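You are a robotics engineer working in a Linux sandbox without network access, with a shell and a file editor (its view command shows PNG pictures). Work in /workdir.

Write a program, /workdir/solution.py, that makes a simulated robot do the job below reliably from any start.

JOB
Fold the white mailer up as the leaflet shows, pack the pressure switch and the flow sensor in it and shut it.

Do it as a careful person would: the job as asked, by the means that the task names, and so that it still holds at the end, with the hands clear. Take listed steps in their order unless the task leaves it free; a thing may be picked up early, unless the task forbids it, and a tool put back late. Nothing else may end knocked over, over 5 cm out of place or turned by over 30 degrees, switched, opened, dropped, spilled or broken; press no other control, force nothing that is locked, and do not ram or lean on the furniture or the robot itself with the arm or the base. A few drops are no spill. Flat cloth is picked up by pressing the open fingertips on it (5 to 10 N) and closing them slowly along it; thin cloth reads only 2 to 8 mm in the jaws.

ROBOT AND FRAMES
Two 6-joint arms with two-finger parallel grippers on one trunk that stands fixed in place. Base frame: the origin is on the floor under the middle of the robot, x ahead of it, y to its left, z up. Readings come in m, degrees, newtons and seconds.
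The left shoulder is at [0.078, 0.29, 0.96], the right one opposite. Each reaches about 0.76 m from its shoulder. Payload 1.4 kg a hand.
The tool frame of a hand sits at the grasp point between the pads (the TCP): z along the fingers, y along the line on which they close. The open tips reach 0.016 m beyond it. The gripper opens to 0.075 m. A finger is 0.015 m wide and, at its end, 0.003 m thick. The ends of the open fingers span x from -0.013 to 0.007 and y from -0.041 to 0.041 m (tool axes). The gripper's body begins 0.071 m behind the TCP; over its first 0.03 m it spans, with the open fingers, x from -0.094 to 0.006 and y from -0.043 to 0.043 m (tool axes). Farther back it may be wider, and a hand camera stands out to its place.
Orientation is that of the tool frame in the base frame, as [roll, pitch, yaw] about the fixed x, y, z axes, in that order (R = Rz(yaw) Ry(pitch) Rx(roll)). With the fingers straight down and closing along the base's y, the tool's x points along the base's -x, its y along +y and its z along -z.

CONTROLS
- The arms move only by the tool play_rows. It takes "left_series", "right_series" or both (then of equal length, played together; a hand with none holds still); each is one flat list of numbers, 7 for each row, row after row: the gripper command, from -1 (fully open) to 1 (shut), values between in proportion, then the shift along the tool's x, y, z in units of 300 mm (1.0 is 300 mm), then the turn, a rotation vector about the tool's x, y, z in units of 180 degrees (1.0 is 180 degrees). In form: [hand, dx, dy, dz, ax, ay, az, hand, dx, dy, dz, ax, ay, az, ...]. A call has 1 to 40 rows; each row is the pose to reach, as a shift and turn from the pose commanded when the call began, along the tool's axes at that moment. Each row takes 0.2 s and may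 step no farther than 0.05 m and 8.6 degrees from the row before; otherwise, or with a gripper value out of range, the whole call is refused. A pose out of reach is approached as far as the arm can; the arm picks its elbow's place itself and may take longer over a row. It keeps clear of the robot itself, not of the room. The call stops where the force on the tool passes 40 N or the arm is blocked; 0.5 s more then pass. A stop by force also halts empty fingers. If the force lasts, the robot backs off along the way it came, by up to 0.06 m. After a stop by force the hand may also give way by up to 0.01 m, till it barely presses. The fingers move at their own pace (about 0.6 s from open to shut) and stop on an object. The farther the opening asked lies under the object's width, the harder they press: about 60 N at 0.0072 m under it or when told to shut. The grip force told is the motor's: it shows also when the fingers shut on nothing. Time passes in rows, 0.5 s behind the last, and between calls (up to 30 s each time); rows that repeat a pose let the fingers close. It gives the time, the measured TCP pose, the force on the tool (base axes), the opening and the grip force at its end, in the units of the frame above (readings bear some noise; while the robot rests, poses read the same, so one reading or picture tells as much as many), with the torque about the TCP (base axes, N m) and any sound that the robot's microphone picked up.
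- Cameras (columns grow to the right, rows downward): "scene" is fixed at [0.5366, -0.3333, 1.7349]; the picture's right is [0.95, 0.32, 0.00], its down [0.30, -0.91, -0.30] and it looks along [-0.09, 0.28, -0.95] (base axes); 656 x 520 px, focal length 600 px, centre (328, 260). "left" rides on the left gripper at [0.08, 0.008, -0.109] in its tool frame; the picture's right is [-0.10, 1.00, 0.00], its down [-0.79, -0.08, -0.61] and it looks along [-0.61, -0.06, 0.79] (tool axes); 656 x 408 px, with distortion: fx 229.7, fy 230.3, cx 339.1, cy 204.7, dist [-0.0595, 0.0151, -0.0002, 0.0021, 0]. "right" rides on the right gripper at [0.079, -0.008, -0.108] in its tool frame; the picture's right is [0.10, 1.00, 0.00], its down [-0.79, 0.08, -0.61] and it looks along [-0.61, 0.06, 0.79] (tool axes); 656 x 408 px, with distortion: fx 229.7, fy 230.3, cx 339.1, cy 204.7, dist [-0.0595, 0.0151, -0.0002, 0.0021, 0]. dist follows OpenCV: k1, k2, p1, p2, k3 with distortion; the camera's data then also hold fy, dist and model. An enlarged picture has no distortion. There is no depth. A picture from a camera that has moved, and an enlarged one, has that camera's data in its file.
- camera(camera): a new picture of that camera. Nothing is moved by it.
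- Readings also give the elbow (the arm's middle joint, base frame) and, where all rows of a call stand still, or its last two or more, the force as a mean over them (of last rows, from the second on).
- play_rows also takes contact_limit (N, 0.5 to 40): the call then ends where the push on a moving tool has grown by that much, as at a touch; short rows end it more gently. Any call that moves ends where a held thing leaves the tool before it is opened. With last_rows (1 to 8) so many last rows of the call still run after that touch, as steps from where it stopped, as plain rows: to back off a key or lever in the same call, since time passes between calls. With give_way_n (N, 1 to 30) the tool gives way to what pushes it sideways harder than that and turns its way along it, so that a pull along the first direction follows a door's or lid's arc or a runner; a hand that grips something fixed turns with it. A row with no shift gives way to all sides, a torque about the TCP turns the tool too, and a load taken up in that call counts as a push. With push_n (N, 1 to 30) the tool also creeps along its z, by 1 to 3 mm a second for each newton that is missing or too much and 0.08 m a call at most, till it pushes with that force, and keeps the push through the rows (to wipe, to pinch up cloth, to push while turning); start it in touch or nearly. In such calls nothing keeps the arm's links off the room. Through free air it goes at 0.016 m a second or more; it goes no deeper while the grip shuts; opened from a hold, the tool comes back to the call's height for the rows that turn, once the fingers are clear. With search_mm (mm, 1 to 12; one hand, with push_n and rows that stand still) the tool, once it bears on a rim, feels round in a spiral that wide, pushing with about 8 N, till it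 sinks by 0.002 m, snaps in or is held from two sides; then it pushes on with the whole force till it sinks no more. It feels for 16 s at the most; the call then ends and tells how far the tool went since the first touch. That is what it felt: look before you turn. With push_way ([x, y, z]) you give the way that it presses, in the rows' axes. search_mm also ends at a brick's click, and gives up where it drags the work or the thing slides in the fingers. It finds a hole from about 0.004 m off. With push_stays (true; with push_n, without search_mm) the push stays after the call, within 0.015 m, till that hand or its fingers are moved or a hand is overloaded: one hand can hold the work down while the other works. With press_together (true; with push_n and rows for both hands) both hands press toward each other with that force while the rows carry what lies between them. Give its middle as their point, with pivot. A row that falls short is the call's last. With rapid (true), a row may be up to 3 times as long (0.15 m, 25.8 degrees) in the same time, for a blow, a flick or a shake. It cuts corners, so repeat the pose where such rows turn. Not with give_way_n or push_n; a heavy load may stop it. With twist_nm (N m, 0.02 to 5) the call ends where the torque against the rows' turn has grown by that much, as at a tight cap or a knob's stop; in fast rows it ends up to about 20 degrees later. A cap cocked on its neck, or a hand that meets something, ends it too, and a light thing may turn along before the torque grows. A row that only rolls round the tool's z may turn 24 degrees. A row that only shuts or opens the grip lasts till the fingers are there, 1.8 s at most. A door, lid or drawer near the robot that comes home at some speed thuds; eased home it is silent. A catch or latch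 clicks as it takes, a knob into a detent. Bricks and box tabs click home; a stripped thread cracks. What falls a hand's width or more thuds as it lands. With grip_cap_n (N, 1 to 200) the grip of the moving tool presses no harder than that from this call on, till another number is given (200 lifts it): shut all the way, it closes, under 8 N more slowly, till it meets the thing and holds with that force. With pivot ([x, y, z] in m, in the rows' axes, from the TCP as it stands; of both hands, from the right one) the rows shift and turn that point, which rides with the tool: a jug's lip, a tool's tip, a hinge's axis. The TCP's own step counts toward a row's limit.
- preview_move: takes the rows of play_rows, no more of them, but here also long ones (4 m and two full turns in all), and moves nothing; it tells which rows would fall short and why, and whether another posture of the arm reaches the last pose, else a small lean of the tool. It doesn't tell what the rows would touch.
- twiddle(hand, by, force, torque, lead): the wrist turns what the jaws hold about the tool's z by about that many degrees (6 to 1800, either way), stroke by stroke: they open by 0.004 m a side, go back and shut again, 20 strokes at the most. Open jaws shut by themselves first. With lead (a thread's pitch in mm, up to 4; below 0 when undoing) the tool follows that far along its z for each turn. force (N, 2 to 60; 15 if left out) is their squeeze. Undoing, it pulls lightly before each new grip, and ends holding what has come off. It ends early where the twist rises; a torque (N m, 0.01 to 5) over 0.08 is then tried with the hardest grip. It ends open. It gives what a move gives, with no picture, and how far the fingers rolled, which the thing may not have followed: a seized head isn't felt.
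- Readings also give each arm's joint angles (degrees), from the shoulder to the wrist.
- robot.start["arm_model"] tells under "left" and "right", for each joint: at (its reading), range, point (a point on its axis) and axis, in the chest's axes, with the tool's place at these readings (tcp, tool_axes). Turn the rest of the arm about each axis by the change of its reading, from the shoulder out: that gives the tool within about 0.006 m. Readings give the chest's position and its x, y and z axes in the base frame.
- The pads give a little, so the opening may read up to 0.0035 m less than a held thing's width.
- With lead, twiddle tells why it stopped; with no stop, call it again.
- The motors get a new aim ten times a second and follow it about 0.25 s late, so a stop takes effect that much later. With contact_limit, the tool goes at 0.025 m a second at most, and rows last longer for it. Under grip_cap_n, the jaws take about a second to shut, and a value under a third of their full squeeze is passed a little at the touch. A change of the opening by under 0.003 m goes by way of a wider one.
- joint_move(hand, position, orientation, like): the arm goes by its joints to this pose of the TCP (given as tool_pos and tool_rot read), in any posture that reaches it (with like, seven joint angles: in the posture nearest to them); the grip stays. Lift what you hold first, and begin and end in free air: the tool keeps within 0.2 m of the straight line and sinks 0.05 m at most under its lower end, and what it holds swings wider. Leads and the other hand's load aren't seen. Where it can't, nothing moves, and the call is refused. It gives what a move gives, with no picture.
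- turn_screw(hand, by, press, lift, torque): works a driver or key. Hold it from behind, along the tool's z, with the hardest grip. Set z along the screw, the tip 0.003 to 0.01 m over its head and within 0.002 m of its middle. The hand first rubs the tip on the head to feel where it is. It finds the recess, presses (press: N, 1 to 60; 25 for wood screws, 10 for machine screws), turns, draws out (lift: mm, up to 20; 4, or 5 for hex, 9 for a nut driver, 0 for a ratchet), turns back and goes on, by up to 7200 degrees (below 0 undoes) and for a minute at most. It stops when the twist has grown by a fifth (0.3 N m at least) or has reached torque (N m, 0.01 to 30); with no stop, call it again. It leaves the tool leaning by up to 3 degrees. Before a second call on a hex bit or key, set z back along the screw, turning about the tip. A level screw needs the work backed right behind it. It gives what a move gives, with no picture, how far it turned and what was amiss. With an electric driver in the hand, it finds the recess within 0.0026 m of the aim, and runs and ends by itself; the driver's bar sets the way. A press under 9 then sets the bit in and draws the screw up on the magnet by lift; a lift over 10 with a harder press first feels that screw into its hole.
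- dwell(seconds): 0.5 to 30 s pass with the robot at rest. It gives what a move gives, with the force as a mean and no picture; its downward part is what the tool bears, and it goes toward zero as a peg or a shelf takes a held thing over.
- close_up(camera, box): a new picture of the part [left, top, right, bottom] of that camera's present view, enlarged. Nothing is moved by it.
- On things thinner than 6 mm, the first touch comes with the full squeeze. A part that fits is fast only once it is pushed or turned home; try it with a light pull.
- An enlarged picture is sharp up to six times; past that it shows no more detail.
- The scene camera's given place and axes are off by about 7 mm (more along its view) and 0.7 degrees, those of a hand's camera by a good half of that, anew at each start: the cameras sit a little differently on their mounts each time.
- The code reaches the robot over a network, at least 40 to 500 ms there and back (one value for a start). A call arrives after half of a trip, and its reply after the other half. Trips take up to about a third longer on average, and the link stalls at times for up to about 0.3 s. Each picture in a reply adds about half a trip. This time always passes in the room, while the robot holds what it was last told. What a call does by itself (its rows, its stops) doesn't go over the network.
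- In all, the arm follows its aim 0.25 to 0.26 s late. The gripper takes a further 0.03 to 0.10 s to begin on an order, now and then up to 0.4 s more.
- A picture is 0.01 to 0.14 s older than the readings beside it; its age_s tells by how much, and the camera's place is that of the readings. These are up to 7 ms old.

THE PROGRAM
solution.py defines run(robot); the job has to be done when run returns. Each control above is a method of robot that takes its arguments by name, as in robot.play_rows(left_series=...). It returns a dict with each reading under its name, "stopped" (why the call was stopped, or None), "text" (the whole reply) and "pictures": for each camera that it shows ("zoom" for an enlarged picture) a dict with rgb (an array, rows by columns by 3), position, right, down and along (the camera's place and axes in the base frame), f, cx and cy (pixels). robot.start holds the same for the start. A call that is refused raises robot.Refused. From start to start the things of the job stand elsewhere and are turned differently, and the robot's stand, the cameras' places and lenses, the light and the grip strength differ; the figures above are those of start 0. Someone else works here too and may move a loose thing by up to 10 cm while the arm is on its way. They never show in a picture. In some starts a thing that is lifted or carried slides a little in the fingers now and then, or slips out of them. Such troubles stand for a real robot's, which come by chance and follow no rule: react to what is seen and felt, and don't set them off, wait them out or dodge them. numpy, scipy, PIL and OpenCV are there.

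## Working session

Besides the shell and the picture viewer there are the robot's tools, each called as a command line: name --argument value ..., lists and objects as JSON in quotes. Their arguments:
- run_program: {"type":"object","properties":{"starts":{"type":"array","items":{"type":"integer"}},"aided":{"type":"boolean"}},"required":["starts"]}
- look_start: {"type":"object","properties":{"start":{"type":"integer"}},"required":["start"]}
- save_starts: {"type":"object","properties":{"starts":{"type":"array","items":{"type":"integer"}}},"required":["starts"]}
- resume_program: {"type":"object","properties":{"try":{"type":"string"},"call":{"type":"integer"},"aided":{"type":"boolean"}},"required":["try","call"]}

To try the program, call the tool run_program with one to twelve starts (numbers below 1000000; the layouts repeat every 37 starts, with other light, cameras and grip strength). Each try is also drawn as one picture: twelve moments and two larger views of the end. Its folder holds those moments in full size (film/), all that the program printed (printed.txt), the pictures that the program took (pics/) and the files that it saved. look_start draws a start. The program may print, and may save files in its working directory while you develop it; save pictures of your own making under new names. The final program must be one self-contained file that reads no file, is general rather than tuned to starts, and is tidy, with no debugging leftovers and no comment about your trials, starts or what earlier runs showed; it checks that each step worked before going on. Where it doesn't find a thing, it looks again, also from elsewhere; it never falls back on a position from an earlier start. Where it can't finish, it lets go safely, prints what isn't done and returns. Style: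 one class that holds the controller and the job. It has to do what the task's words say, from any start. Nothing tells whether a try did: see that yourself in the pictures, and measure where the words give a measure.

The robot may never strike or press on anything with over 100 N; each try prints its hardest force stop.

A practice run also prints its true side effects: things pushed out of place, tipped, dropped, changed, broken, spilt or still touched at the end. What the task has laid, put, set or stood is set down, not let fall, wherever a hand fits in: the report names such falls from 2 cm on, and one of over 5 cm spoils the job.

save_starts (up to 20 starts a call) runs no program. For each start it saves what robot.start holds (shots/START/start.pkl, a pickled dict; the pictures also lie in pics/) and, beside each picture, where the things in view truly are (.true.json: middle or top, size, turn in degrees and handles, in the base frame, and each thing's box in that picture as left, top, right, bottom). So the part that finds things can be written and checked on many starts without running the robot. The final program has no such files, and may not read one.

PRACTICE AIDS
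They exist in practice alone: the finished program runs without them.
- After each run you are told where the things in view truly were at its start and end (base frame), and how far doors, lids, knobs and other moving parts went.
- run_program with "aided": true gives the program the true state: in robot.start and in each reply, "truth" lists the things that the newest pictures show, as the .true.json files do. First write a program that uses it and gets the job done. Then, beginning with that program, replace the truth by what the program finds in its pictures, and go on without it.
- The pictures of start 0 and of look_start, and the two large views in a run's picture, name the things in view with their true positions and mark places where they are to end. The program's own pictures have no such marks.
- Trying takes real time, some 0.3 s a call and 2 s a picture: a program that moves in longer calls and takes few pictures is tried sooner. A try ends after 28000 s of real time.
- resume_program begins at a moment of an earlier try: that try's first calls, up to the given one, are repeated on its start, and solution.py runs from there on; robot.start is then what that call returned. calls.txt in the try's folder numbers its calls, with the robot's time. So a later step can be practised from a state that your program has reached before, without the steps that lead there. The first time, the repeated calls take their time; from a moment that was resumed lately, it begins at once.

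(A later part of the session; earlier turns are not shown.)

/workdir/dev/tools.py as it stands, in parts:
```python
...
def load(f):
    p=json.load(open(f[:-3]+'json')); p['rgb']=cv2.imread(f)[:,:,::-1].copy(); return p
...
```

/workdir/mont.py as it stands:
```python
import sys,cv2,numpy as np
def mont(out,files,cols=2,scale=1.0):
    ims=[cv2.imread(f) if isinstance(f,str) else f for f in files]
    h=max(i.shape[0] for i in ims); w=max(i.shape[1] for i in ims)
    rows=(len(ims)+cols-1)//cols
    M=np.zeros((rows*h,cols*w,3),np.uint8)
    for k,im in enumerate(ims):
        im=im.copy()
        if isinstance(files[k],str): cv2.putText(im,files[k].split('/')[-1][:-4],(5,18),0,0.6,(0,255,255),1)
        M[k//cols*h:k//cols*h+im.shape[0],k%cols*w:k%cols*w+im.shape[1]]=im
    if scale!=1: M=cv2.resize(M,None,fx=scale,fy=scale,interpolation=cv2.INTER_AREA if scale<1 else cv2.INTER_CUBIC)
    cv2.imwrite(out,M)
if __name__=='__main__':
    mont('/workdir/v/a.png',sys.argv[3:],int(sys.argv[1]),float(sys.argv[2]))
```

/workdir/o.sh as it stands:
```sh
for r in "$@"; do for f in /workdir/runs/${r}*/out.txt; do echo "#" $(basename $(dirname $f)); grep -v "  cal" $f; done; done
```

run_program --starts '[21,10,20,36,16,12]' --aided true

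```text
start 21: the program ran to its end; ended at 193 s after 98 calls; force stops 0; side effects: pressure switch on the floor; flow sensor on the floor; flow sensor was dropped, not set down; pressure switch was dropped, not set down; pressure switch was let fall 79 cm into its place; flow sensor was let fall 65 cm into its place; picture: runs/112_start21/film.png
truly, at the start (base frame, m): white mailer middle [0.272, 0.122, 0.741], turned -20.0 degrees; pressure switch middle [0.673, -0.011, 0.754], turned 109.0 degrees; white mailer inside top [0.273, 0.125, 0.743], turned -20.0 degrees; flow sensor middle [0.586, -0.033, 0.754], turned 99.0 degrees; white mailer back wall middle [0.3, 0.196, 0.741], turned to -0.0 degrees (shut 90.0, open 0.0); white mailer lid middle [0.327, 0.268, 0.741], turned to -0.0 degrees (shut 90.0, open 0.0); white mailer right lid wing middle [0.413, 0.237, 0.741], turned to 0.0 degrees (shut 90.0, open 0.0); white mailer right back ear middle [0.395, 0.159, 0.741], turned to 0.0 degrees (shut 90.0, open 0.0); white mailer left lid wing middle [0.241, 0.301, 0.741], turned to 0.0 degrees (shut 90.0, open 0.0); white mailer tuck flap middle [0.352, 0.337, 0.741], turned to -0.0 degrees (shut 90.0, open 0.0); white mailer left back ear middle [0.203, 0.23, 0.741], turned to 0.0 degrees (shut 90.0, open 0.0); white mailer right outer wall middle [0.376, 0.083, 0.741], turned to -0.0 degrees (shut 90.0, open 0.0); white mailer left outer wall middle [0.168, 0.16, 0.741], turned to -0.0 degrees (shut 90.0, open 0.0); white mailer right wall top middle [0.405, 0.072, 0.741], turned to -0.0 degrees (shut 90.0, open 0.0); white mailer left wall top middle [0.139, 0.171, 0.741], turned to -0.0 degrees (shut 90.0, open 0.0); white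 mailer front wall middle [0.244, 0.048, 0.741], turned to 0.0 degrees (shut 90.0, open 0.0)
truly, at the end (base frame, m): white mailer middle [0.272, 0.122, 0.741], turned -20.0 degrees; pressure switch middle [0.464, -0.52, 0.016], turned -98.0 degrees; white mailer inside top [0.273, 0.125, 0.743], turned -20.0 degrees; flow sensor middle [0.414, -0.306, 0.01], turned 1.0 degrees; white mailer left lid wing middle [0.241, 0.301, 0.741], turned to 0.0 degrees (shut 90.0, open 0.0); white mailer tuck flap middle [0.352, 0.337, 0.741], turned to -0.0 degrees (shut 90.0, open 0.0); white mailer lid middle [0.327, 0.268, 0.741], turned to -0.0 degrees (shut 90.0, open 0.0); white mailer left back ear middle [0.203, 0.23, 0.741], turned to 0.0 degrees (shut 90.0, open 0.0); white mailer back wall middle [0.3, 0.196, 0.741], turned to -0.0 degrees (shut 90.0, open 0.0); mailer leaflet middle [0.504, 0.486, 0.873], turned -49.0 degrees; white mailer right lid wing middle [0.413, 0.237, 0.741], turned to 0.0 degrees (shut 90.0, open 0.0); white mailer left outer wall middle [0.168, 0.16, 0.741], turned to -0.0 degrees (shut 90.0, open 0.0); white mailer left wall top middle [0.139, 0.171, 0.741], turned to -0.0 degrees (shut 90.0, open 0.0); white mailer left inner wall middle [0.111, 0.182, 0.741], turned to -0.0 degrees (shut 90.0, open 0.0); white mailer right back ear middle [0.395, 0.159, 0.741], turned to 0.0 degrees (shut 90.0, open 0.0); white mailer right outer wall middle [0.376, 0.083, 0.741], turned to -0.0 degrees (shut 90.0, open 0.0)
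truly, parts that move: white mailer back wall turns from 90 (shut) to 0 (open) degrees: -0 at the start, -0 to -0 on the way, -0 at the end; white mailer lid turns from 90 (shut) to 0 (open) degrees: -0 at the start, -0 to -0 on the way, -0 at the end; white mailer right lid wing turns from 90 (shut) to 0 (open) degrees: 0 at the start, 0 to 0 on the way, 0 at the end; white mailer right back ear turns from 90 (shut) to 0 (open) degrees: 0 at the start, 0 to 0 on the way, 0 at the end; white mailer left lid wing turns from 90 (shut) to 0 (open) degrees: 0 at the start, 0 to 0 on the way, 0 at the end; white mailer tuck flap turns from 90 (shut) to 0 (open) degrees: -0 at the start, -0 to -0 on the way, -0 at the end; white mailer left back ear turns from 90 (shut) to 0 (open) degrees: 0 at the start, 0 to 0 on the way, 0 at the end; white mailer right outer wall turns from 90 (shut) to 0 (open) degrees: -0 at the start, -0 to -0 on the way, -0 at the end

start 10: the program ran to its end; ended at 140 s after 96 calls; force stops 0; side effects: pressure switch on the floor; flow sensor on the floor; pressure switch was dropped, not set down; flow sensor was dropped, not set down; pressure switch was let fall 72 cm into its place; picture: runs/112_start10/film.png
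truly, at the start (base frame, m): white mailer middle [0.327, 0.071, 0.741], turned -36.0 degrees; pressure switch middle [0.711, -0.062, 0.754], turned 151.0 degrees; white mailer inside top [0.33, 0.074, 0.743], turned -36.0 degrees; flow sensor middle [0.661, -0.137, 0.754], turned 141.0 degrees; white mailer left back ear middle [0.29, 0.194, 0.741], turned to 0.0 degrees (shut 90.0, open 0.0); white mailer back wall middle [0.374, 0.135, 0.741], turned to -0.0 degrees (shut 90.0, open 0.0); white mailer left outer wall middle [0.237, 0.136, 0.741], turned to -0.0 degrees (shut 90.0, open 0.0); white mailer left wall top middle [0.212, 0.154, 0.741], turned to -0.0 degrees (shut 90.0, open 0.0); white mailer left inner wall middle [0.188, 0.172, 0.741], turned to -0.0 degrees (shut 90.0, open 0.0); white mailer left front ear middle [0.199, 0.068, 0.741], turned to -0.0 degrees (shut 90.0, open 0.0); white mailer left lid wing middle [0.345, 0.252, 0.741], turned to 0.0 degrees (shut 90.0, open 0.0); white mailer front wall middle [0.281, 0.007, 0.741], turned to 0.0 degrees (shut 90.0, open 0.0); white mailer lid middle [0.419, 0.198, 0.741], turned to -0.0 degrees (shut 90.0, open 0.0); white mailer right front ear middle [0.365, -0.052, 0.741], turned to -0.0 degrees (shut 90.0, open 0.0); white mailer right back ear middle [0.456, 0.074, 0.741], turned to 0.0 degrees (shut 90.0, open 0.0); white mailer right outer wall middle [0.417, 0.006, 0.741], turned to -0.0 degrees (shut 90.0, open 0.0)
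truly, at the end (base frame, m): white mailer middle [0.327, 0.071, 0.741], turned -36.0 degrees; pressure switch middle [0.413, -0.365, 0.01], turned 173.0 degrees; white mailer inside top [0.33, 0.074, 0.743], turned -36.0 degrees; flow sensor middle [0.23, -0.359, 0.014], turned -44.0 degrees; white mailer left lid wing middle [0.345, 0.252, 0.741], turned to 0.0 degrees (shut 90.0, open 0.0); white mailer left back ear middle [0.29, 0.194, 0.741], turned to 0.0 degrees (shut 90.0, open 0.0); white mailer left inner wall middle [0.188, 0.172, 0.741], turned to -0.0 degrees (shut 90.0, open 0.0); white mailer left wall top middle [0.212, 0.154, 0.741], turned to -0.0 degrees (shut 90.0, open 0.0); white mailer left outer wall middle [0.237, 0.136, 0.741], turned to -0.0 degrees (shut 90.0, open 0.0); white mailer tuck flap middle [0.462, 0.257, 0.741], turned to -0.0 degrees (shut 90.0, open 0.0); white mailer lid middle [0.419, 0.198, 0.741], turned to -0.0 degrees (shut 90.0, open 0.0); white mailer right front ear middle [0.365, -0.052, 0.741], turned to -0.0 degrees (shut 90.0, open 0.0); white mailer back wall middle [0.374, 0.135, 0.741], turned to -0.0 degrees (shut 90.0, open 0.0); white mailer right inner wall middle [0.467, -0.03, 0.741], turned to -0.0 degrees (shut 90.0, open 0.0); white mailer right wall top middle [0.442, -0.012, 0.741], turned to -0.0 degrees (shut 90.0, open 0.0); white mailer left front ear middle [0.199, 0.068, 0.741], turned to -0.0 degrees (shut 90.0, open 0.0)
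truly, parts that move: white mailer left back ear turns from 90 (shut) to 0 (open) degrees: 0 at the start, 0 to 0 on the way, 0 at the end; white mailer back wall turns from 90 (shut) to 0 (open) degrees: -0 at the start, -0 to -0 on the way, -0 at the end; white mailer left outer wall turns from 90 (shut) to 0 (open) degrees: -0 at the start, -0 to -0 on the way, -0 at the end; white mailer left wall top turns from 90 (shut) to 0 (open) degrees: -0 at the start, -0 to -0 on the way, -0 at the end; white mailer left inner wall turns from 90 (shut) to 0 (open) degrees: -0 at the start, -0 to -0 on the way, -0 at the end; white mailer left front ear turns from 90 (shut) to 0 (open) degrees: -0 at the start, -0 to -0 on the way, -0 at the end; white mailer left lid wing turns from 90 (shut) to 0 (open) degrees: 0 at the start, 0 to 0 on the way, 0 at the end; white mailer front wall turns from 90 (shut) to 0 (open) degrees: 0 at the start, 0 to 0 on the way, 0 at the end

start 20: the program ran to its end; ended at 233 s after 162 calls; force stops 0; side effects: pressure switch on the floor; flow sensor on the floor; pressure switch was dropped, not set down; flow sensor was dropped, not set down; flow sensor was let fall 92 cm into its place; picture: runs/112_start20/film.png
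truly, at the start (base frame, m): white mailer middle [0.482, 0.092, 0.741], turned -17.0 degrees; pressure switch middle [0.738, -0.186, 0.754], turned 65.0 degrees; white mailer inside top [0.483, 0.096, 0.743], turned -17.0 degrees; flow sensor middle [0.66, -0.141, 0.754], turned 55.0 degrees; white mailer front wall middle [0.459, 0.017, 0.741], turned to 0.0 degrees (shut 90.0, open 0.0); white mailer left front ear middle [0.361, 0.048, 0.741], turned to -0.0 degrees (shut 90.0, open 0.0); white mailer right front ear middle [0.557, -0.012, 0.741], turned to -0.0 degrees (shut 90.0, open 0.0); white mailer left lid wing middle [0.439, 0.269, 0.741], turned to 0.0 degrees (shut 90.0, open 0.0); white mailer left outer wall middle [0.375, 0.124, 0.741], turned to -0.0 degrees (shut 90.0, open 0.0); white mailer left wall top middle [0.346, 0.133, 0.741], turned to -0.0 degrees (shut 90.0, open 0.0); white mailer tuck flap middle [0.549, 0.312, 0.741], turned to -0.0 degrees (shut 90.0, open 0.0); white mailer left inner wall middle [0.317, 0.142, 0.741], turned to -0.0 degrees (shut 90.0, open 0.0); white mailer right outer wall middle [0.588, 0.06, 0.741], turned to -0.0 degrees (shut 90.0, open 0.0); white mailer left back ear middle [0.406, 0.196, 0.741], turned to 0.0 degrees (shut 90.0, open 0.0); mailer leaflet middle [0.704, 0.463, 0.873], turned -58.0 degrees; white mailer lid middle [0.527, 0.242, 0.741], turned to -0.0 degrees (shut 90.0, open 0.0)
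truly, at the end (base frame, m): white mailer middle [0.482, 0.092, 0.741], turned -17.0 degrees; pressure switch middle [0.65, -0.373, 0.016], turned -164.0 degrees; white mailer inside top [0.483, 0.096, 0.743], turned -17.0 degrees; flow sensor middle [0.238, -0.394, 0.01], turned -26.0 degrees; white mailer left lid wing middle [0.439, 0.269, 0.741], turned to 0.0 degrees (shut 90.0, open 0.0); white mailer left back ear middle [0.406, 0.196, 0.741], turned to 0.0 degrees (shut 90.0, open 0.0); white mailer left inner wall middle [0.317, 0.142, 0.741], turned to -0.0 degrees (shut 90.0, open 0.0); white mailer left wall top middle [0.346, 0.133, 0.741], turned to -0.0 degrees (shut 90.0, open 0.0); white mailer left outer wall middle [0.375, 0.124, 0.741], turned to -0.0 degrees (shut 90.0, open 0.0); calibration tray middle [0.698, -0.165, 0.746], turned 61.0 degrees; white mailer tuck flap middle [0.549, 0.312, 0.741], turned to -0.0 degrees (shut 90.0, open 0.0); white mailer lid middle [0.527, 0.242, 0.741], turned to -0.0 degrees (shut 90.0, open 0.0); white mailer right front ear middle [0.557, -0.012, 0.741], turned to -0.0 degrees (shut 90.0, open 0.0); white mailer back wall middle [0.505, 0.168, 0.741], turned to -0.0 degrees (shut 90.0, open 0.0); white mailer front wall middle [0.459, 0.017, 0.741], turned to 0.0 degrees (shut 90.0, open 0.0); white mailer left front ear middle [0.361, 0.048, 0.741], turned to -0.0 degrees (shut 90.0, open 0.0)
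truly, parts that move: white mailer front wall turns from 90 (shut) to 0 (open) degrees: 0 at the start, 0 to 0 on the way, 0 at the end; white mailer left front ear turns from 90 (shut) to 0 (open) degrees: -0 at the start, -0 to -0 on the way, -0 at the end; white mailer right front ear turns from 90 (shut) to 0 (open) degrees: -0 at the start, -0 to -0 on the way, -0 at the end; white mailer left lid wing turns from 90 (shut) to 0 (open) degrees: 0 at the start, 0 to 0 on the way, 0 at the end; white mailer left outer wall turns from 90 (shut) to 0 (open) degrees: -0 at the start, -0 to -0 on the way, -0 at the end; white mailer left wall top turns from 90 (shut) to 0 (open) degrees: -0 at the start, -0 to -0 on the way, -0 at the end; white mailer tuck flap turns from 90 (shut) to 0 (open) degrees: -0 at the start, -0 to -0 on the way, -0 at the end; white mailer left inner wall turns from 90 (shut) to 0 (open) degrees: -0 at the start, -0 to -0 on the way, -0 at the end

start 36: the program ran to its end; ended at 170 s after 98 calls; force stops 0; side effects: pressure switch on the floor; flow sensor on the floor; pressure switch was dropped, not set down; flow sensor was dropped, not set down; pressure switch was let fall 65 cm into its place; picture: runs/112_start36/film.png
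truly, at the start (base frame, m): white mailer middle [0.337, 0.054, 0.741], turned -45.0 degrees; pressure switch middle [0.709, -0.084, 0.754], turned 133.0 degrees; white mailer inside top [0.339, 0.057, 0.743], turned -45.0 degrees; flow sensor middle [0.639, -0.14, 0.754], turned 123.0 degrees; white mailer left outer wall middle [0.258, 0.133, 0.741], turned to -0.0 degrees (shut 90.0, open 0.0); white mailer left back ear middle [0.319, 0.181, 0.741], turned to 0.0 degrees (shut 90.0, open 0.0); white mailer left wall top middle [0.236, 0.155, 0.741], turned to -0.0 degrees (shut 90.0, open 0.0); white mailer back wall middle [0.393, 0.11, 0.741], turned to -0.0 degrees (shut 90.0, open 0.0); white mailer left inner wall middle [0.215, 0.176, 0.741], turned to -0.0 degrees (shut 90.0, open 0.0); white mailer left front ear middle [0.209, 0.072, 0.741], turned to -0.0 degrees (shut 90.0, open 0.0); white mailer left lid wing middle [0.383, 0.23, 0.741], turned to 0.0 degrees (shut 90.0, open 0.0); white mailer front wall middle [0.281, -0.001, 0.741], turned to 0.0 degrees (shut 90.0, open 0.0); white mailer lid middle [0.447, 0.165, 0.741], turned to -0.0 degrees (shut 90.0, open 0.0); white mailer right back ear middle [0.464, 0.037, 0.741], turned to 0.0 degrees (shut 90.0, open 0.0); white mailer right outer wall middle [0.415, -0.024, 0.741], turned to -0.0 degrees (shut 90.0, open 0.0); white mailer right front ear middle [0.354, -0.073, 0.741], turned to -0.0 degrees (shut 90.0, open 0.0)
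truly, at the end (base frame, m): white mailer middle [0.337, 0.054, 0.741], turned -45.0 degrees; pressure switch middle [0.378, -0.372, 0.01], turned -28.0 degrees; white mailer inside top [0.339, 0.057, 0.743], turned -45.0 degrees; flow sensor middle [0.268, -0.347, 0.014], turned 43.0 degrees; white mailer left lid wing middle [0.383, 0.23, 0.741], turned to 0.0 degrees (shut 90.0, open 0.0); white mailer left inner wall middle [0.215, 0.176, 0.741], turned to -0.0 degrees (shut 90.0, open 0.0); white mailer left back ear middle [0.319, 0.181, 0.741], turned to 0.0 degrees (shut 90.0, open 0.0); white mailer left wall top middle [0.236, 0.155, 0.741], turned to -0.0 degrees (shut 90.0, open 0.0); white mailer right front ear middle [0.354, -0.073, 0.741], turned to -0.0 degrees (shut 90.0, open 0.0); white mailer right inner wall middle [0.458, -0.068, 0.741], turned to -0.0 degrees (shut 90.0, open 0.0); white mailer left outer wall middle [0.258, 0.133, 0.741], turned to -0.0 degrees (shut 90.0, open 0.0); white mailer right wall top middle [0.437, -0.046, 0.741], turned to -0.0 degrees (shut 90.0, open 0.0); white mailer right outer wall middle [0.415, -0.024, 0.741], turned to -0.0 degrees (shut 90.0, open 0.0); white mailer lid middle [0.447, 0.165, 0.741], turned to -0.0 degrees (shut 90.0, open 0.0); white mailer tuck flap middle [0.499, 0.217, 0.741], turned to -0.0 degrees (shut 90.0, open 0.0); white mailer back wall middle [0.393, 0.11, 0.741], turned to -0.0 degrees (shut 90.0, open 0.0)
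truly, parts that move: white mailer left outer wall turns from 90 (shut) to 0 (open) degrees: -0 at the start, -0 to -0 on the way, -0 at the end; white mailer left back ear turns from 90 (shut) to 0 (open) degrees: 0 at the start, 0 to 0 on the way, 0 at the end; white mailer left wall top turns from 90 (shut) to 0 (open) degrees: -0 at the start, -0 to -0 on the way, -0 at the end; white mailer back wall turns from 90 (shut) to 0 (open) degrees: -0 at the start, -0 to -0 on the way, -0 at the end; white mailer left inner wall turns from 90 (shut) to 0 (open) degrees: -0 at the start, -0 to -0 on the way, -0 at the end; white mailer left front ear turns from 90 (shut) to 0 (open) degrees: -0 at the start, -0 to -0 on the way, -0 at the end; white mailer left lid wing turns from 90 (shut) to 0 (open) degrees: 0 at the start, 0 to 0 on the way, 0 at the end; white mailer front wall turns from 90 (shut) to 0 (open) degrees: 0 at the start, 0 to 0 on the way, 0 at the end

start 16: the program ran to its end; ended at 167 s after 96 calls; force stops 0; side effects: pressure switch on the floor; flow sensor on the floor; pressure switch was dropped, not set down; flow sensor was dropped, not set down; pressure switch was let fall 65 cm into its place; flow sensor was let fall 71 cm into its place; picture: runs/112_start16/film.png
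truly, at the start (base frame, m): white mailer middle [0.345, 0.082, 0.741], turned -43.0 degrees; pressure switch middle [0.598, -0.049, 0.754], turned -84.0 degrees; white mailer inside top [0.347, 0.085, 0.743], turned -43.0 degrees; flow sensor middle [0.688, -0.048, 0.754], turned -94.0 degrees; white mailer right front ear middle [0.367, -0.045, 0.741], turned to -0.0 degrees (shut 90.0, open 0.0); white mailer front wall middle [0.291, 0.024, 0.741], turned to 0.0 degrees (shut 90.0, open 0.0); white mailer left outer wall middle [0.263, 0.157, 0.741], turned to -0.0 degrees (shut 90.0, open 0.0); white mailer left wall top middle [0.241, 0.178, 0.741], turned to -0.0 degrees (shut 90.0, open 0.0); white mailer left back ear middle [0.322, 0.208, 0.741], turned to 0.0 degrees (shut 90.0, open 0.0); white mailer right outer wall middle [0.426, 0.006, 0.741], turned to -0.0 degrees (shut 90.0, open 0.0); white mailer right wall top middle [0.449, -0.015, 0.741], turned to -0.0 degrees (shut 90.0, open 0.0); white mailer left inner wall middle [0.219, 0.199, 0.741], turned to -0.0 degrees (shut 90.0, open 0.0); white mailer right inner wall middle [0.471, -0.035, 0.741], turned to -0.0 degrees (shut 90.0, open 0.0); white mailer left front ear middle [0.217, 0.095, 0.741], turned to -0.0 degrees (shut 90.0, open 0.0); white mailer back wall middle [0.398, 0.14, 0.741], turned to -0.0 degrees (shut 90.0, open 0.0); white mailer left lid wing middle [0.384, 0.26, 0.741], turned to 0.0 degrees (shut 90.0, open 0.0)
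truly, at the end (base frame, m): white mailer middle [0.345, 0.082, 0.741], turned -43.0 degrees; pressure switch middle [0.423, -0.284, 0.01], turned 79.0 degrees; white mailer inside top [0.347, 0.085, 0.743], turned -43.0 degrees; flow sensor middle [0.421, -0.363, 0.01], turned -169.0 degrees; white mailer left inner wall middle [0.219, 0.199, 0.741], turned to -0.0 degrees (shut 90.0, open 0.0); white mailer left lid wing middle [0.384, 0.26, 0.741], turned to 0.0 degrees (shut 90.0, open 0.0); white mailer left back ear middle [0.322, 0.208, 0.741], turned to 0.0 degrees (shut 90.0, open 0.0); white mailer left wall top middle [0.241, 0.178, 0.741], turned to -0.0 degrees (shut 90.0, open 0.0); white mailer left outer wall middle [0.263, 0.157, 0.741], turned to -0.0 degrees (shut 90.0, open 0.0); white mailer right front ear middle [0.367, -0.045, 0.741], turned to -0.0 degrees (shut 90.0, open 0.0); white mailer lid middle [0.451, 0.197, 0.741], turned to -0.0 degrees (shut 90.0, open 0.0); white mailer right inner wall middle [0.471, -0.035, 0.741], turned to -0.0 degrees (shut 90.0, open 0.0); white mailer back wall middle [0.398, 0.14, 0.741], turned to -0.0 degrees (shut 90.0, open 0.0); white mailer left front ear middle [0.217, 0.095, 0.741], turned to -0.0 degrees (shut 90.0, open 0.0); white mailer tuck flap middle [0.501, 0.251, 0.741], turned to -0.0 degrees (shut 90.0, open 0.0); white mailer right wall top middle [0.449, -0.015, 0.741], turned to -0.0 degrees (shut 90.0, open 0.0)
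truly, parts that move: white mailer right front ear turns from 90 (shut) to 0 (open) degrees: -0 at the start, -0 to -0 on the way, -0 at the end; white mailer front wall turns from 90 (shut) to 0 (open) degrees: 0 at the start, 0 to 0 on the way, 0 at the end; white mailer left outer wall turns from 90 (shut) to 0 (open) degrees: -0 at the start, -0 to -0 on the way, -0 at the end; white mailer left wall top turns from 90 (shut) to 0 (open) degrees: -0 at the start, -0 to -0 on the way, -0 at the end; white mailer left back ear turns from 90 (shut) to 0 (open) degrees: 0 at the start, 0 to 0 on the way, 0 at the end; white mailer right outer wall turns from 90 (shut) to 0 (open) degrees: -0 at the start, -0 to -0 on the way, -0 at the end; white mailer right wall top turns from 90 (shut) to 0 (open) degrees: -0 at the start, -0 to -0 on the way, -0 at the end; white mailer left inner wall turns from 90 (shut) to 0 (open) degrees: -0 at the start, -0 to -0 on the way, -0 at the end

start 12: the program ran to its end; ended at 142 s after 96 calls; force stops 0; side effects: pressure switch on the floor; flow sensor on the floor; pressure switch was dropped, not set down; flow sensor was dropped, not set down; flow sensor was let fall 71 cm into its place; picture: runs/112_start12/film.png
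truly, at the start (base frame, m): white mailer middle [0.406, 0.12, 0.741], turned -61.0 degrees; pressure switch middle [0.701, -0.075, 0.754], turned 9.0 degrees; white mailer inside top [0.41, 0.122, 0.743], turned -61.0 degrees; flow sensor middle [0.694, 0.014, 0.754], turned -1.0 degrees; white mailer left outer wall middle [0.352, 0.217, 0.741], turned to -0.0 degrees (shut 90.0, open 0.0); white mailer left front ear middle [0.289, 0.171, 0.741], turned to -0.0 degrees (shut 90.0, open 0.0); white mailer left wall top middle [0.337, 0.244, 0.741], turned to -0.0 degrees (shut 90.0, open 0.0); white mailer left inner wall middle [0.323, 0.27, 0.741], turned to -0.0 degrees (shut 90.0, open 0.0); white mailer left back ear middle [0.424, 0.247, 0.741], turned to 0.0 degrees (shut 90.0, open 0.0); white mailer front wall middle [0.338, 0.081, 0.741], turned to 0.0 degrees (shut 90.0, open 0.0); white mailer back wall middle [0.475, 0.158, 0.741], turned to -0.0 degrees (shut 90.0, open 0.0); white mailer right front ear middle [0.388, -0.008, 0.741], turned to -0.0 degrees (shut 90.0, open 0.0); white mailer left lid wing middle [0.499, 0.276, 0.741], turned to 0.0 degrees (shut 90.0, open 0.0); white mailer right outer wall middle [0.46, 0.023, 0.741], turned to -0.0 degrees (shut 90.0, open 0.0); white mailer lid middle [0.543, 0.196, 0.741], turned to -0.0 degrees (shut 90.0, open 0.0); white mailer right back ear middle [0.524, 0.068, 0.741], turned to 0.0 degrees (shut 90.0, open 0.0)
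truly, at the end (base frame, m): white mailer middle [0.406, 0.12, 0.741], turned -61.0 degrees; pressure switch middle [0.322, -0.269, 0.016], turned -117.0 degrees; white mailer inside top [0.41, 0.122, 0.743], turned -61.0 degrees; flow sensor middle [0.456, -0.368, 0.01], turned 4.0 degrees; white mailer left inner wall middle [0.323, 0.27, 0.741], turned to -0.0 degrees (shut 90.0, open 0.0); white mailer left wall top middle [0.337, 0.244, 0.741], turned to -0.0 degrees (shut 90.0, open 0.0); white mailer left outer wall middle [0.352, 0.217, 0.741], turned to -0.0 degrees (shut 90.0, open 0.0); white mailer left front ear middle [0.289, 0.171, 0.741], turned to -0.0 degrees (shut 90.0, open 0.0); white mailer left back ear middle [0.424, 0.247, 0.741], turned to 0.0 degrees (shut 90.0, open 0.0); white mailer left lid wing middle [0.499, 0.276, 0.741], turned to 0.0 degrees (shut 90.0, open 0.0); white mailer right inner wall middle [0.49, -0.031, 0.741], turned to -0.0 degrees (shut 90.0, open 0.0); white mailer front wall middle [0.338, 0.081, 0.741], turned to 0.0 degrees (shut 90.0, open 0.0); white mailer right front ear middle [0.388, -0.008, 0.741], turned to -0.0 degrees (shut 90.0, open 0.0); white mailer back wall middle [0.475, 0.158, 0.741], turned to -0.0 degrees (shut 90.0, open 0.0); white mailer right wall top middle [0.475, -0.004, 0.741], turned to -0.0 degrees (shut 90.0, open 0.0); white mailer lid middle [0.543, 0.196, 0.741], turned to -0.0 degrees (shut 90.0, open 0.0)
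truly, parts that move: white mailer left outer wall turns from 90 (shut) to 0 (open) degrees: -0 at the start, -0 to -0 on the way, -0 at the end; white mailer left front ear turns from 90 (shut) to 0 (open) degrees: -0 at the start, -0 to -0 on the way, -0 at the end; white mailer left wall top turns from 90 (shut) to 0 (open) degrees: -0 at the start, -0 to -0 on the way, -0 at the end; white mailer left inner wall turns from 90 (shut) to 0 (open) degrees: -0 at the start, -0 to -0 on the way, -0 at the end; white mailer left back ear turns from 90 (shut) to 0 (open) degrees: 0 at the start, 0 to 0 on the way, 0 at the end; white mailer front wall turns from 90 (shut) to 0 (open) degrees: 0 at the start, 0 to 0 on the way, 0 at the end; white mailer back wall turns from 90 (shut) to 0 (open) degrees: -0 at the start, -0 to -0 on the way, -0 at the end; white mailer right front ear turns from 90 (shut) to 0 (open) degrees: -0 at the start, -0 to -0 on the way, -0 at the end
```

```bash
cd /workdir; for d in runs/112_*; do echo "# $d"; grep -v "MOVED\|  cal\|LOOK" $d/out.txt | cut -c1-200; done
```

```text
# runs/112_start10
sens(661 -137 14 y141 t0) swit(711 -62 14 y151 t0)
flow sensor [ 662. -130.   -0.] 140 far False
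    60 [ 667. -138.    5.] [ 0. -1.  6.] o59.0 [-5. -3.  5.] tray(689 -100 6 y147 t0) sens(663 -137 14 y141 t0) swit(712 -62 14 y151 t0)
    62 [ 667. -138.    5.] [ 1. -2.  5.] o27.2 [-0.  1.  3.] tray(696 -92 6 y147 t0) sens(665 -137 15 y145 t5) swit(718 -54 14 y151 t0)
    64 [ 667. -138.   50.] [-1. -1. -3.] o27.2 [ 0.  1. -2.] tray(696 -92 6 y147 t0) sens(662 -136 49 y145 t5) swit(718 -54 14 y151 t0)
  picked sk  5 ca  5 le 43 sh 0
   ! 67 heard thud
  set sens(230 -359 -726 y-44 t90) swit(718 -54 14 y151 t0)
pressure switch [723. -49.   0.] -28 far True
    74 [723. -49.  24.] [-0. -0.  1.] o0.0 [-4. -1.  6.] tray(696 -92 6 y147 t0) sens(230 -359 -726 y-44 t90) swit(719 -54 14 y151 t0)
    76 [681. -65.  31.] [-1. -1. -5.] o0.0 [ 2.  1. -2.] tray(696 -92 6 y147 t0) sens(230 -359 -726 y-44 t90) swit(714 -56 14 y151 t0)
    78 [681. -65.  71.] [ 0.  1. -2.] o0.0 [ 3.  2. -1.] tray(696 -92 6 y147 t0) sens(230 -359 -726 y-44 t90) swit(714 -56 14 y151 t0)
    88 [711. -46.   8.] [ 5.  2. 11.] o66.8 [1. 0. 3.] tray(696 -92 6 y147 t0) sens(230 -359 -726 y-44 t90) swit(714 -56 14 y151 t0)
    90 [711. -46.   8.] [ 7.  2. 13.] o31.6 [-2. -1.  5.] tray(700 -86 6 y148 t0) sens(230 -359 -726 y-44 t90) swit(727 -43 18 y171 t10)
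    92 [711. -46.  53.] [-3. -2. -4.] o31.6 [ 2.  0. -2.] tray(700 -86 6 y148 t0) sens(230 -359 -726 y-44 t90) swit(716 -47 42 y171 t9)
  picked sk 20 ca 15 le 50 sh18
   ! 95 heard thud
  set sens(230 -359 -726 y-44 t90) swit(413 -365 -730 y173 t0)
== end t=140 cpu=32
# runs/112_start12
sens(694 14 14 y-1 t0) swit(701 -75 14 y9 t0)
pressure switch [698. -69.   4.] 10 far False
    60 [706. -68.   8.] [-1. -1.  3.] o59.0 [-2. -1.  2.] tray(696 -31 6 y5 t0) sens(694 14 14 y-1 t0) swit(701 -75 14 y9 t0)
    62 [706. -68.   8.] [ 1. -0.  3.] o31.2 [2. 1. 1.] tray(696 -31 6 y5 t0) sens(694 14 14 y-1 t0) swit(702 -74 14 y13 t0)
    64 [706. -68.  53.] [-2. -0. -4.] o31.2 [ 1.  1. -1.] tray(696 -31 6 y5 t0) sens(694 14 14 y-1 t0) swit(699 -75 52 y13 t1)
  picked sk  5 ca  0 le 47 sh 0
   ! 67 heard thud
  set sens(694 14 14 y-1 t0) swit(322 -269 -724 y-117 t90)
flow sensor [693.  21.   4.] 0 far True
    74 [693.  21.  26.] [-1.  0. -2.] o0.0 [-3. -0.  5.] tray(696 -31 6 y5 t0) sens(696 15 14 y-1 t0) swit(322 -269 -724 y-117 t90)
    76 [676. -34.  33.] [1. 0. 2.] o0.0 [ 2.  1. -0.] tray(696 -31 6 y5 t0) sens(678 -37 14 y-4 t0) swit(322 -269 -724 y-117 t90)
    78 [676. -34.  73.] [0. 0. 0.] o0.0 [ 4.  1. -1.] tray(696 -31 6 y5 t0) sens(678 -37 14 y-4 t0) swit(322 -269 -724 y-117 t90)
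    88 [686. -29.   8.] [-2. -1.  4.] o59.0 [2. 2. 0.] tray(696 -31 6 y5 t0) sens(678 -37 14 y-4 t0) swit(322 -269 -724 y-117 t90)
    90 [686. -29.   8.] [-0.  1.  3.] o27.0 [4. 2. 1.] tray(697 -31 6 y5 t0) sens(678 -34 14 y0 t0) swit(322 -269 -724 y-117 t90)
    92 [686. -29.  53.] [-1. -1. -6.] o27.0 [-0. -0. -1.] tray(697 -31 6 y5 t0) sens(677 -35 48 y0 t1) swit(322 -269 -724 y-117 t90)
  picked sk  5 ca  0 le 50 sh 0
   ! 95 heard thud
  set sens(456 -368 -730 y4 t0) swit(322 -269 -724 y-117 t90)
== end t=142 cpu=32
# runs/112_start16
sens(688 -48 14 y-94 t0) swit(598 -49 14 y-84 t0)
pressure switch [595. -44.   4.] 96 far False
    60 [597. -37.   9.] [0. 1. 5.] o60.1 [0. 0. 2.] tray(643 -47 6 y-88 t0) sens(688 -48 14 y-94 t0) swit(598 -49 14 y-84 t0)
    62 [597. -37.   9.] [1. 2. 4.] o31.2 [-4. -1.  2.] tray(644 -47 6 y-88 t0) sens(689 -48 14 y-94 t0) swit(600 -49 16 y-89 t4)
    64 [597. -37.  54.] [-1.  0. -1.] o31.2 [-4. -1. -0.] tray(644 -47 6 y-88 t0) sens(689 -48 14 y-94 t0) swit(598 -51 54 y-89 t4)
  picked sk -5 ca -5 le 47 sh 0
   ! 67 heard thud
  set sens(689 -48 14 y-94 t0) swit(423 -284 -730 y79 t0)
flow sensor [685. -49.   4.] 86 far True
    74 [685. -49.  26.] [-1. -1. -1.] o0.0 [-3. -2.  6.] tray(644 -47 6 y-88 t0) sens(692 -47 14 y-94 t0) swit(423 -284 -730 y79 t0)
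    76 [620. -56.  33.] [1. 1. 1.] o0.0 [ 2.  1. -1.] tray(644 -47 6 y-88 t0) sens(629 -55 14 y-93 t0) swit(423 -284 -730 y79 t0)
    78 [620. -56.  73.] [ 1.  0. -0.] o0.0 [ 1. -0. -1.] tray(644 -47 6 y-88 t0) sens(629 -55 14 y-93 t0) swit(423 -284 -730 y79 t0)
    88 [629. -49.   9.] [2. 1. 5.] o59.4 [-5. -1.  3.] tray(644 -47 6 y-88 t0) sens(629 -55 14 y-93 t0) swit(423 -284 -730 y79 t0)
    90 [629. -49.   9.] [2. 2. 5.] o27.3 [3. 0. 3.] tray(647 -47 6 y-89 t0) sens(632 -56 15 y-97 t5) swit(423 -284 -730 y79 t0)
    92 [629. -49.  54.] [-1. -0. -2.] o27.3 [-4. -2.  0.] tray(647 -47 6 y-89 t0) sens(629 -59 53 y-97 t4) swit(423 -284 -730 y79 t0)
  picked sk -5 ca -5 le 50 sh 0
   ! 95 heard thud, thud
  set sens(421 -363 -730 y-169 t0) swit(423 -284 -730 y79 t0)
== end t=166 cpu=32
# runs/112_start20
sens(660 -141 14 y55 t0) swit(738 -186 14 y65 t0)
flow sensor [ 658. -137.    4.] 55 far False
    56 [ 667. -134.    9.] [ 1. -0.  3.] o56.9 [ 0. -0.  1.] tray(698 -165 6 y61 t0) sens(660 -141 14 y55 t0) swit(738 -186 14 y65 t0)
    58 [ 667. -134.    9.] [4. 2. 4.] o27.0 [-3.  0.  1.] tray(698 -165 6 y61 t0) sens(659 -140 15 y55 t6) swit(738 -186 14 y65 t0)
    60 [ 667. -134.   54.] [-1.  1. -3.] o27.0 [ 5.  0. -2.] tray(698 -165 6 y61 t0) sens(653 -142 45 y55 t4) swit(738 -186 14 y65 t0)
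  picked sk  0 ca -5 le 47 sh 0
   ! 61 stopped stopped in row 10 (right hand): the arm was blocked; the com
SNAG stopped in row 10 (right hand): the arm was blocked; the commanded pose is now the measured one
flow sensor [ 571. -171.    0.] 28 far False
   ! 79 heard thud
SNAG the flow sensor is gone from its place
SNAG the flow sensor was not found
pressure switch [ 734. -185.    4.] 64 far True
    140 [ 734. -185.   27.] [ 0. -1. -0.] o0.0 [-5. -1.  5.] tray(698 -165 6 y61 t0) sens(238 -394 -730 y-26 t0) swit(738 -186 14 y65 t0)
    142 [ 674. -163.   34.] [ 4. -0. -0.] o0.0 [ 3.  0. -2.] tray(698 -165 6 y61 t0) sens(238 -394 -730 y-26 t0) swit(683 -163 14 y67 t0)
    144 [ 674. -163.   74.] [2. 0. 1.] o0.0 [ 3.  0. -2.] tray(698 -165 6 y61 t0) sens(238 -394 -730 y-26 t0) swit(683 -163 14 y67 t0)
    154 [ 691. -160.   10.] [1. 2. 4.] o65.2 [0. 1. 1.] tray(698 -165 6 y61 t0) sens(238 -394 -730 y-26 t0) swit(683 -163 14 y67 t0)
    156 [ 691. -160.   10.] [5. 2. 6.] o31.3 [-1. -1.  3.] tray(698 -165 6 y61 t0) sens(238 -394 -730 y-26 t0) swit(684 -166 17 y54 t11)
    158 [ 691. -160.   55.] [-2.  0. -6.] o31.3 [-2. -0. -1.] tray(698 -165 6 y61 t0) sens(238 -394 -730 y-26 t0) swit(676 -167 48 y54 t9)
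  picked sk-15 ca-10 le 50 sh 0
   ! 161 heard thud
  set tray(698 -165 6 y61 t0) sens(238 -394 -730 y-26 t0) swit(650 -373 -724 y-164 t90)
== end t=232 cpu=49
# runs/112_start21
sens(586 -33 14 y99 t0) swit(673 -11 14 y109 t0)
flow sensor [582. -25.   1.] 100 far False
    60 [592. -18.   6.] [0. 0. 4.] o59.9 [-4. -2.  5.] tray(630 -23 6 y105 t0) sens(586 -33 14 y99 t0) swit(673 -11 14 y109 t0)
    62 [592. -18.   6.] [-2.  3.  4.] o27.4 [-5. -2.  3.] tray(642 -20 6 y104 t0) sens(586 -31 14 y96 t2) swit(685 -8 14 y108 t0)
    64 [592. -18.  51.] [1. 1. 1.] o27.4 [-6. -2.  1.] tray(642 -20 6 y104 t0) sens(585 -34 56 y96 t3) swit(685 -8 14 y108 t0)
  picked sk -5 ca -5 le 39 sh 0
   ! 67 heard thud, thud
  set sens(414 -306 -730 y1 t0) swit(685 -8 14 y108 t0)
pressure switch [682.  -0.  -0.] 109 far True
    74 [682.  -0.  23.] [-1. -1. -0.] o0.0 [-5. -1.  6.] tray(642 -20 6 y104 t0) sens(414 -306 -730 y1 t0) swit(685 -8 14 y108 t0)
    76 [642. -20.  30.] [-2. -1. -5.] o0.0 [ 0.  0. -3.] tray(640 -21 6 y105 t0) sens(414 -306 -730 y1 t0) swit(681 -10 14 y108 t0)
    78 [642. -20.  70.] [ 0. -0. -1.] o0.0 [ 3.  1. -1.] tray(640 -21 6 y105 t0) sens(414 -306 -730 y1 t0) swit(681 -10 14 y108 t0)
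    88 [686.   3.   8.] [ 6.  6. 12.] o74.9 [-7. -2.  3.] tray(640 -21 6 y105 t0) sens(414 -306 -730 y1 t0) swit(682 -9 14 y108 t0)
    90 [686.   3.   8.] [ 6.  6. 10.] o34.8 [-6. -1.  3.] tray(641 -21 6 y104 t0) sens(414 -306 -730 y1 t0) swit(681 -16 15 y91 t2)
    92 [686.   3.  53.] [-1.  1. -3.] o34.8 [ 4.  2. -2.] tray(641 -21 6 y104 t0) sens(414 -306 -730 y1 t0) swit(672 -22 44 y91 t2)
  picked sk-35 ca-15 le 50 sh 0
   ! 95 stopped stopped in row 3 (right hand): the held thing left the tool;
   ! 95 heard thud
  set sens(414 -306 -730 y1 t0) swit(464 -520 -724 y-98 t90)
== end t=192 cpu=33
# runs/112_start36
sens(639 -140 14 y123 t0) swit(709 -84 14 y133 t0)
flow sensor [ 645. -137.    4.] 125 far False
    62 [ 652. -143.    9.] [ 3. -1.  6.] o61.9 [3. 1. 4.] tray(675 -113 6 y129 t0) sens(639 -140 14 y123 t0) swit(709 -84 14 y133 t0)
    64 [ 652. -143.    9.] [ 2. -1.  5.] o27.0 [-3. -2.  2.] tray(677 -111 6 y129 t0) sens(641 -136 15 y135 t5) swit(710 -83 14 y133 t0)
    66 [ 652. -143.   54.] [-1. -1. -6.] o27.0 [ 1.  1. -3.] tray(677 -111 6 y129 t0) sens(637 -136 47 y135 t4) swit(710 -83 14 y133 t0)
  picked sk 10 ca  5 le 47 sh 0
   ! 69 heard thud
  set tray(677 -111 6 y129 t0) sens(268 -347 -726 y43 t90) swit(710 -83 14 y133 t0)
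pressure switch [721. -85.   4.] 133 far True
    76 [721. -85.  27.] [-2. -0.  1.] o0.0 [-3.  0.  6.] tray(677 -111 6 y129 t0) sens(268 -347 -726 y43 t90) swit(710 -83 14 y133 t0)
    78 [ 660. -119.   34.] [-2. -1. -1.] o0.0 [ 0.  0. -2.] tray(677 -111 6 y129 t0) sens(268 -347 -726 y43 t90) swit(651 -115 14 y132 t0)
    80 [ 660. -119.   74.] [-0.  1. -2.] o0.0 [ 0. -0. -2.] tray(677 -111 6 y129 t0) sens(268 -347 -726 y43 t90) swit(651 -115 14 y132 t0)
    90 [ 669. -123.    9.] [2. 1. 6.] o61.9 [-4. -2.  3.] tray(677 -112 6 y129 t0) sens(268 -347 -726 y43 t90) swit(651 -115 14 y132 t0)
    92 [ 669. -123.    9.] [3. 0. 6.] o31.3 [3. 1. 4.] tray(678 -110 6 y129 t0) sens(268 -347 -726 y43 t90) swit(655 -113 16 y143 t6)
    94 [ 669. -123.   54.] [-2.  0. -1.] o31.3 [-2. -1. -1.] tray(678 -110 6 y129 t0) sens(268 -347 -726 y43 t90) swit(650 -113 53 y143 t5)
  picked sk 10 ca  5 le 50 sh 0
   ! 97 heard thud
  set sens(268 -347 -726 y43 t90) swit(378 -372 -730 y-28 t180)
== end t=169 cpu=34
```

```bash
cd /workdir && grep "  cal\|REJ\|!\|SNAG" runs/112_start20/out.txt | head -8 | cut -c1-150; sh o.sh 111_start20 | grep "^==\|!\|SNAG\|REJ" | cut -c1-150 | head -20; ls runs/112_start20/pics | grep png | sed -n 36,60p | tr '\n' ' '; ls runs/112_start20/film; python3 mont.py 3 0.6 runs/112_start20/film/*0[3-5]* 
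```

```text
   cal 9 [ 2.   1.8 -0.6  2.7] [0. 0. 0. 0.]
   ! 61 stopped stopped in row 10 (right hand): the arm was blocked; the com
SNAG stopped in row 10 (right hand): the arm was blocked; the commanded pose is now the measured one
   ! 79 heard thud
SNAG the flow sensor is gone from its place
SNAG the flow sensor was not found
   ! 161 heard thud
== 0 find the mailer t=0 cpu=0
== 1 make room t=84 cpu=27
== 2 fold the front wall up t=287 cpu=70
== 3 fold the back wall up t=421 cpu=90
== 4 fold the right ears in t=446 cpu=95
== 5 raise the right wall t=482 cpu=99
== 6 fold the left ears in t=502 cpu=100
== 7 raise the left wall t=552 cpu=105
== 8 roll and lock the right wall t=573 cpu=107
   ! 390 heard click
== 9 roll and lock the left wall t=640 cpu=115
   ! 406 heard click
== 10 pack the first item t=683 cpu=121
420 do_job: L(-358 -69 190)-0+1+0 o0.0 F0 R(289 109 53)-1-0-0 o0.0 F3 SNAG the jaws missed the flow sensor ['pack_next', 'pick']
== 10 pack the first item t=713 cpu=126
== 11 pack the second item t=747 cpu=134
453 do_job: L(-356 -72 190)+2-4-2 o0.0 F1 R(376 109 71)+2-3+0 o74.9 F2 front? SNAG a place is out of reach ['pack_next', 'pick', 'go']
== 11 pack the second item t=764 cpu=135
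464 do_job: L(-356 -73 190)+1-2+2 o0.0 F3 R(376 107 71)-0+3+3 o74.9 F1 front? SNAG a place is out of reach ['pack_next', 'pick', 'go']
== 11 pack the second item t=780 cpu=137
072_right.png 078_scene.png 079_zoom.png 080_right.png 081_right.png 082_zoom.png 083_scene.png 084_zoom.png 086_right.png 087_right.png 088_zoom.png 089_scene.png 090_zoom.png 094_right.png 095_right.png 096_zoom.png 098_scene.png 099_zoom.png 100_right.png 101_right.png 102_zoom.png 103_scene.png 104_zoom.png 106_right.png 107_right.png 00_0s.png
01_17s.png
02_41s.png
03_71s.png
04_85s.png
05_105s.png
06_118s.png
07_138s.png
08_157s.png
09_179s.png
10_194s.png
11_233s.png
```

View /workdir/v/a.png

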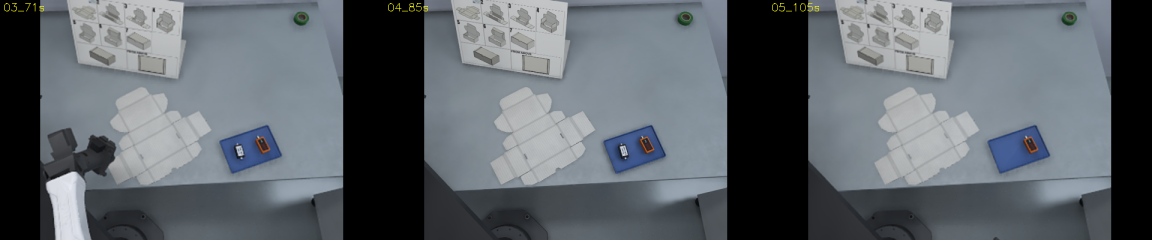

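```bash
cd /workdir && python3 - <<'E'
exec(open('dev/tools.py').read())
for f in ('072_right','080_right'):
    j=json.load(open(f'runs/112_start20/pics/{f}.json')); print({k:np.round(v,3).tolist() for k,v in j.items() if k in('position','along','right')})
E
sed -n 58,64p runs/112_start20/calls.txt; python3 mont.py 3 0.7 runs/112_start20/pics/{072_right,078_scene,080_right}.png
```

```text
{'position': [0.602, -0.258, 0.81], 'right': [-0.871, 0.479, -0.111], 'along': [0.492, 0.854, -0.17]}
{'position': [0.149, -0.349, 1.035], 'right': [0.335, 0.942, -0.014], 'along': [0.696, -0.258, -0.67]}
58 100.3 s camera
59 101.9 s play_rows
60 102.1 s camera
61 105.5 s play_rows
62 106.4 s joint_move
63 107.3 s joint_move
64 109.2 s play_rows
```

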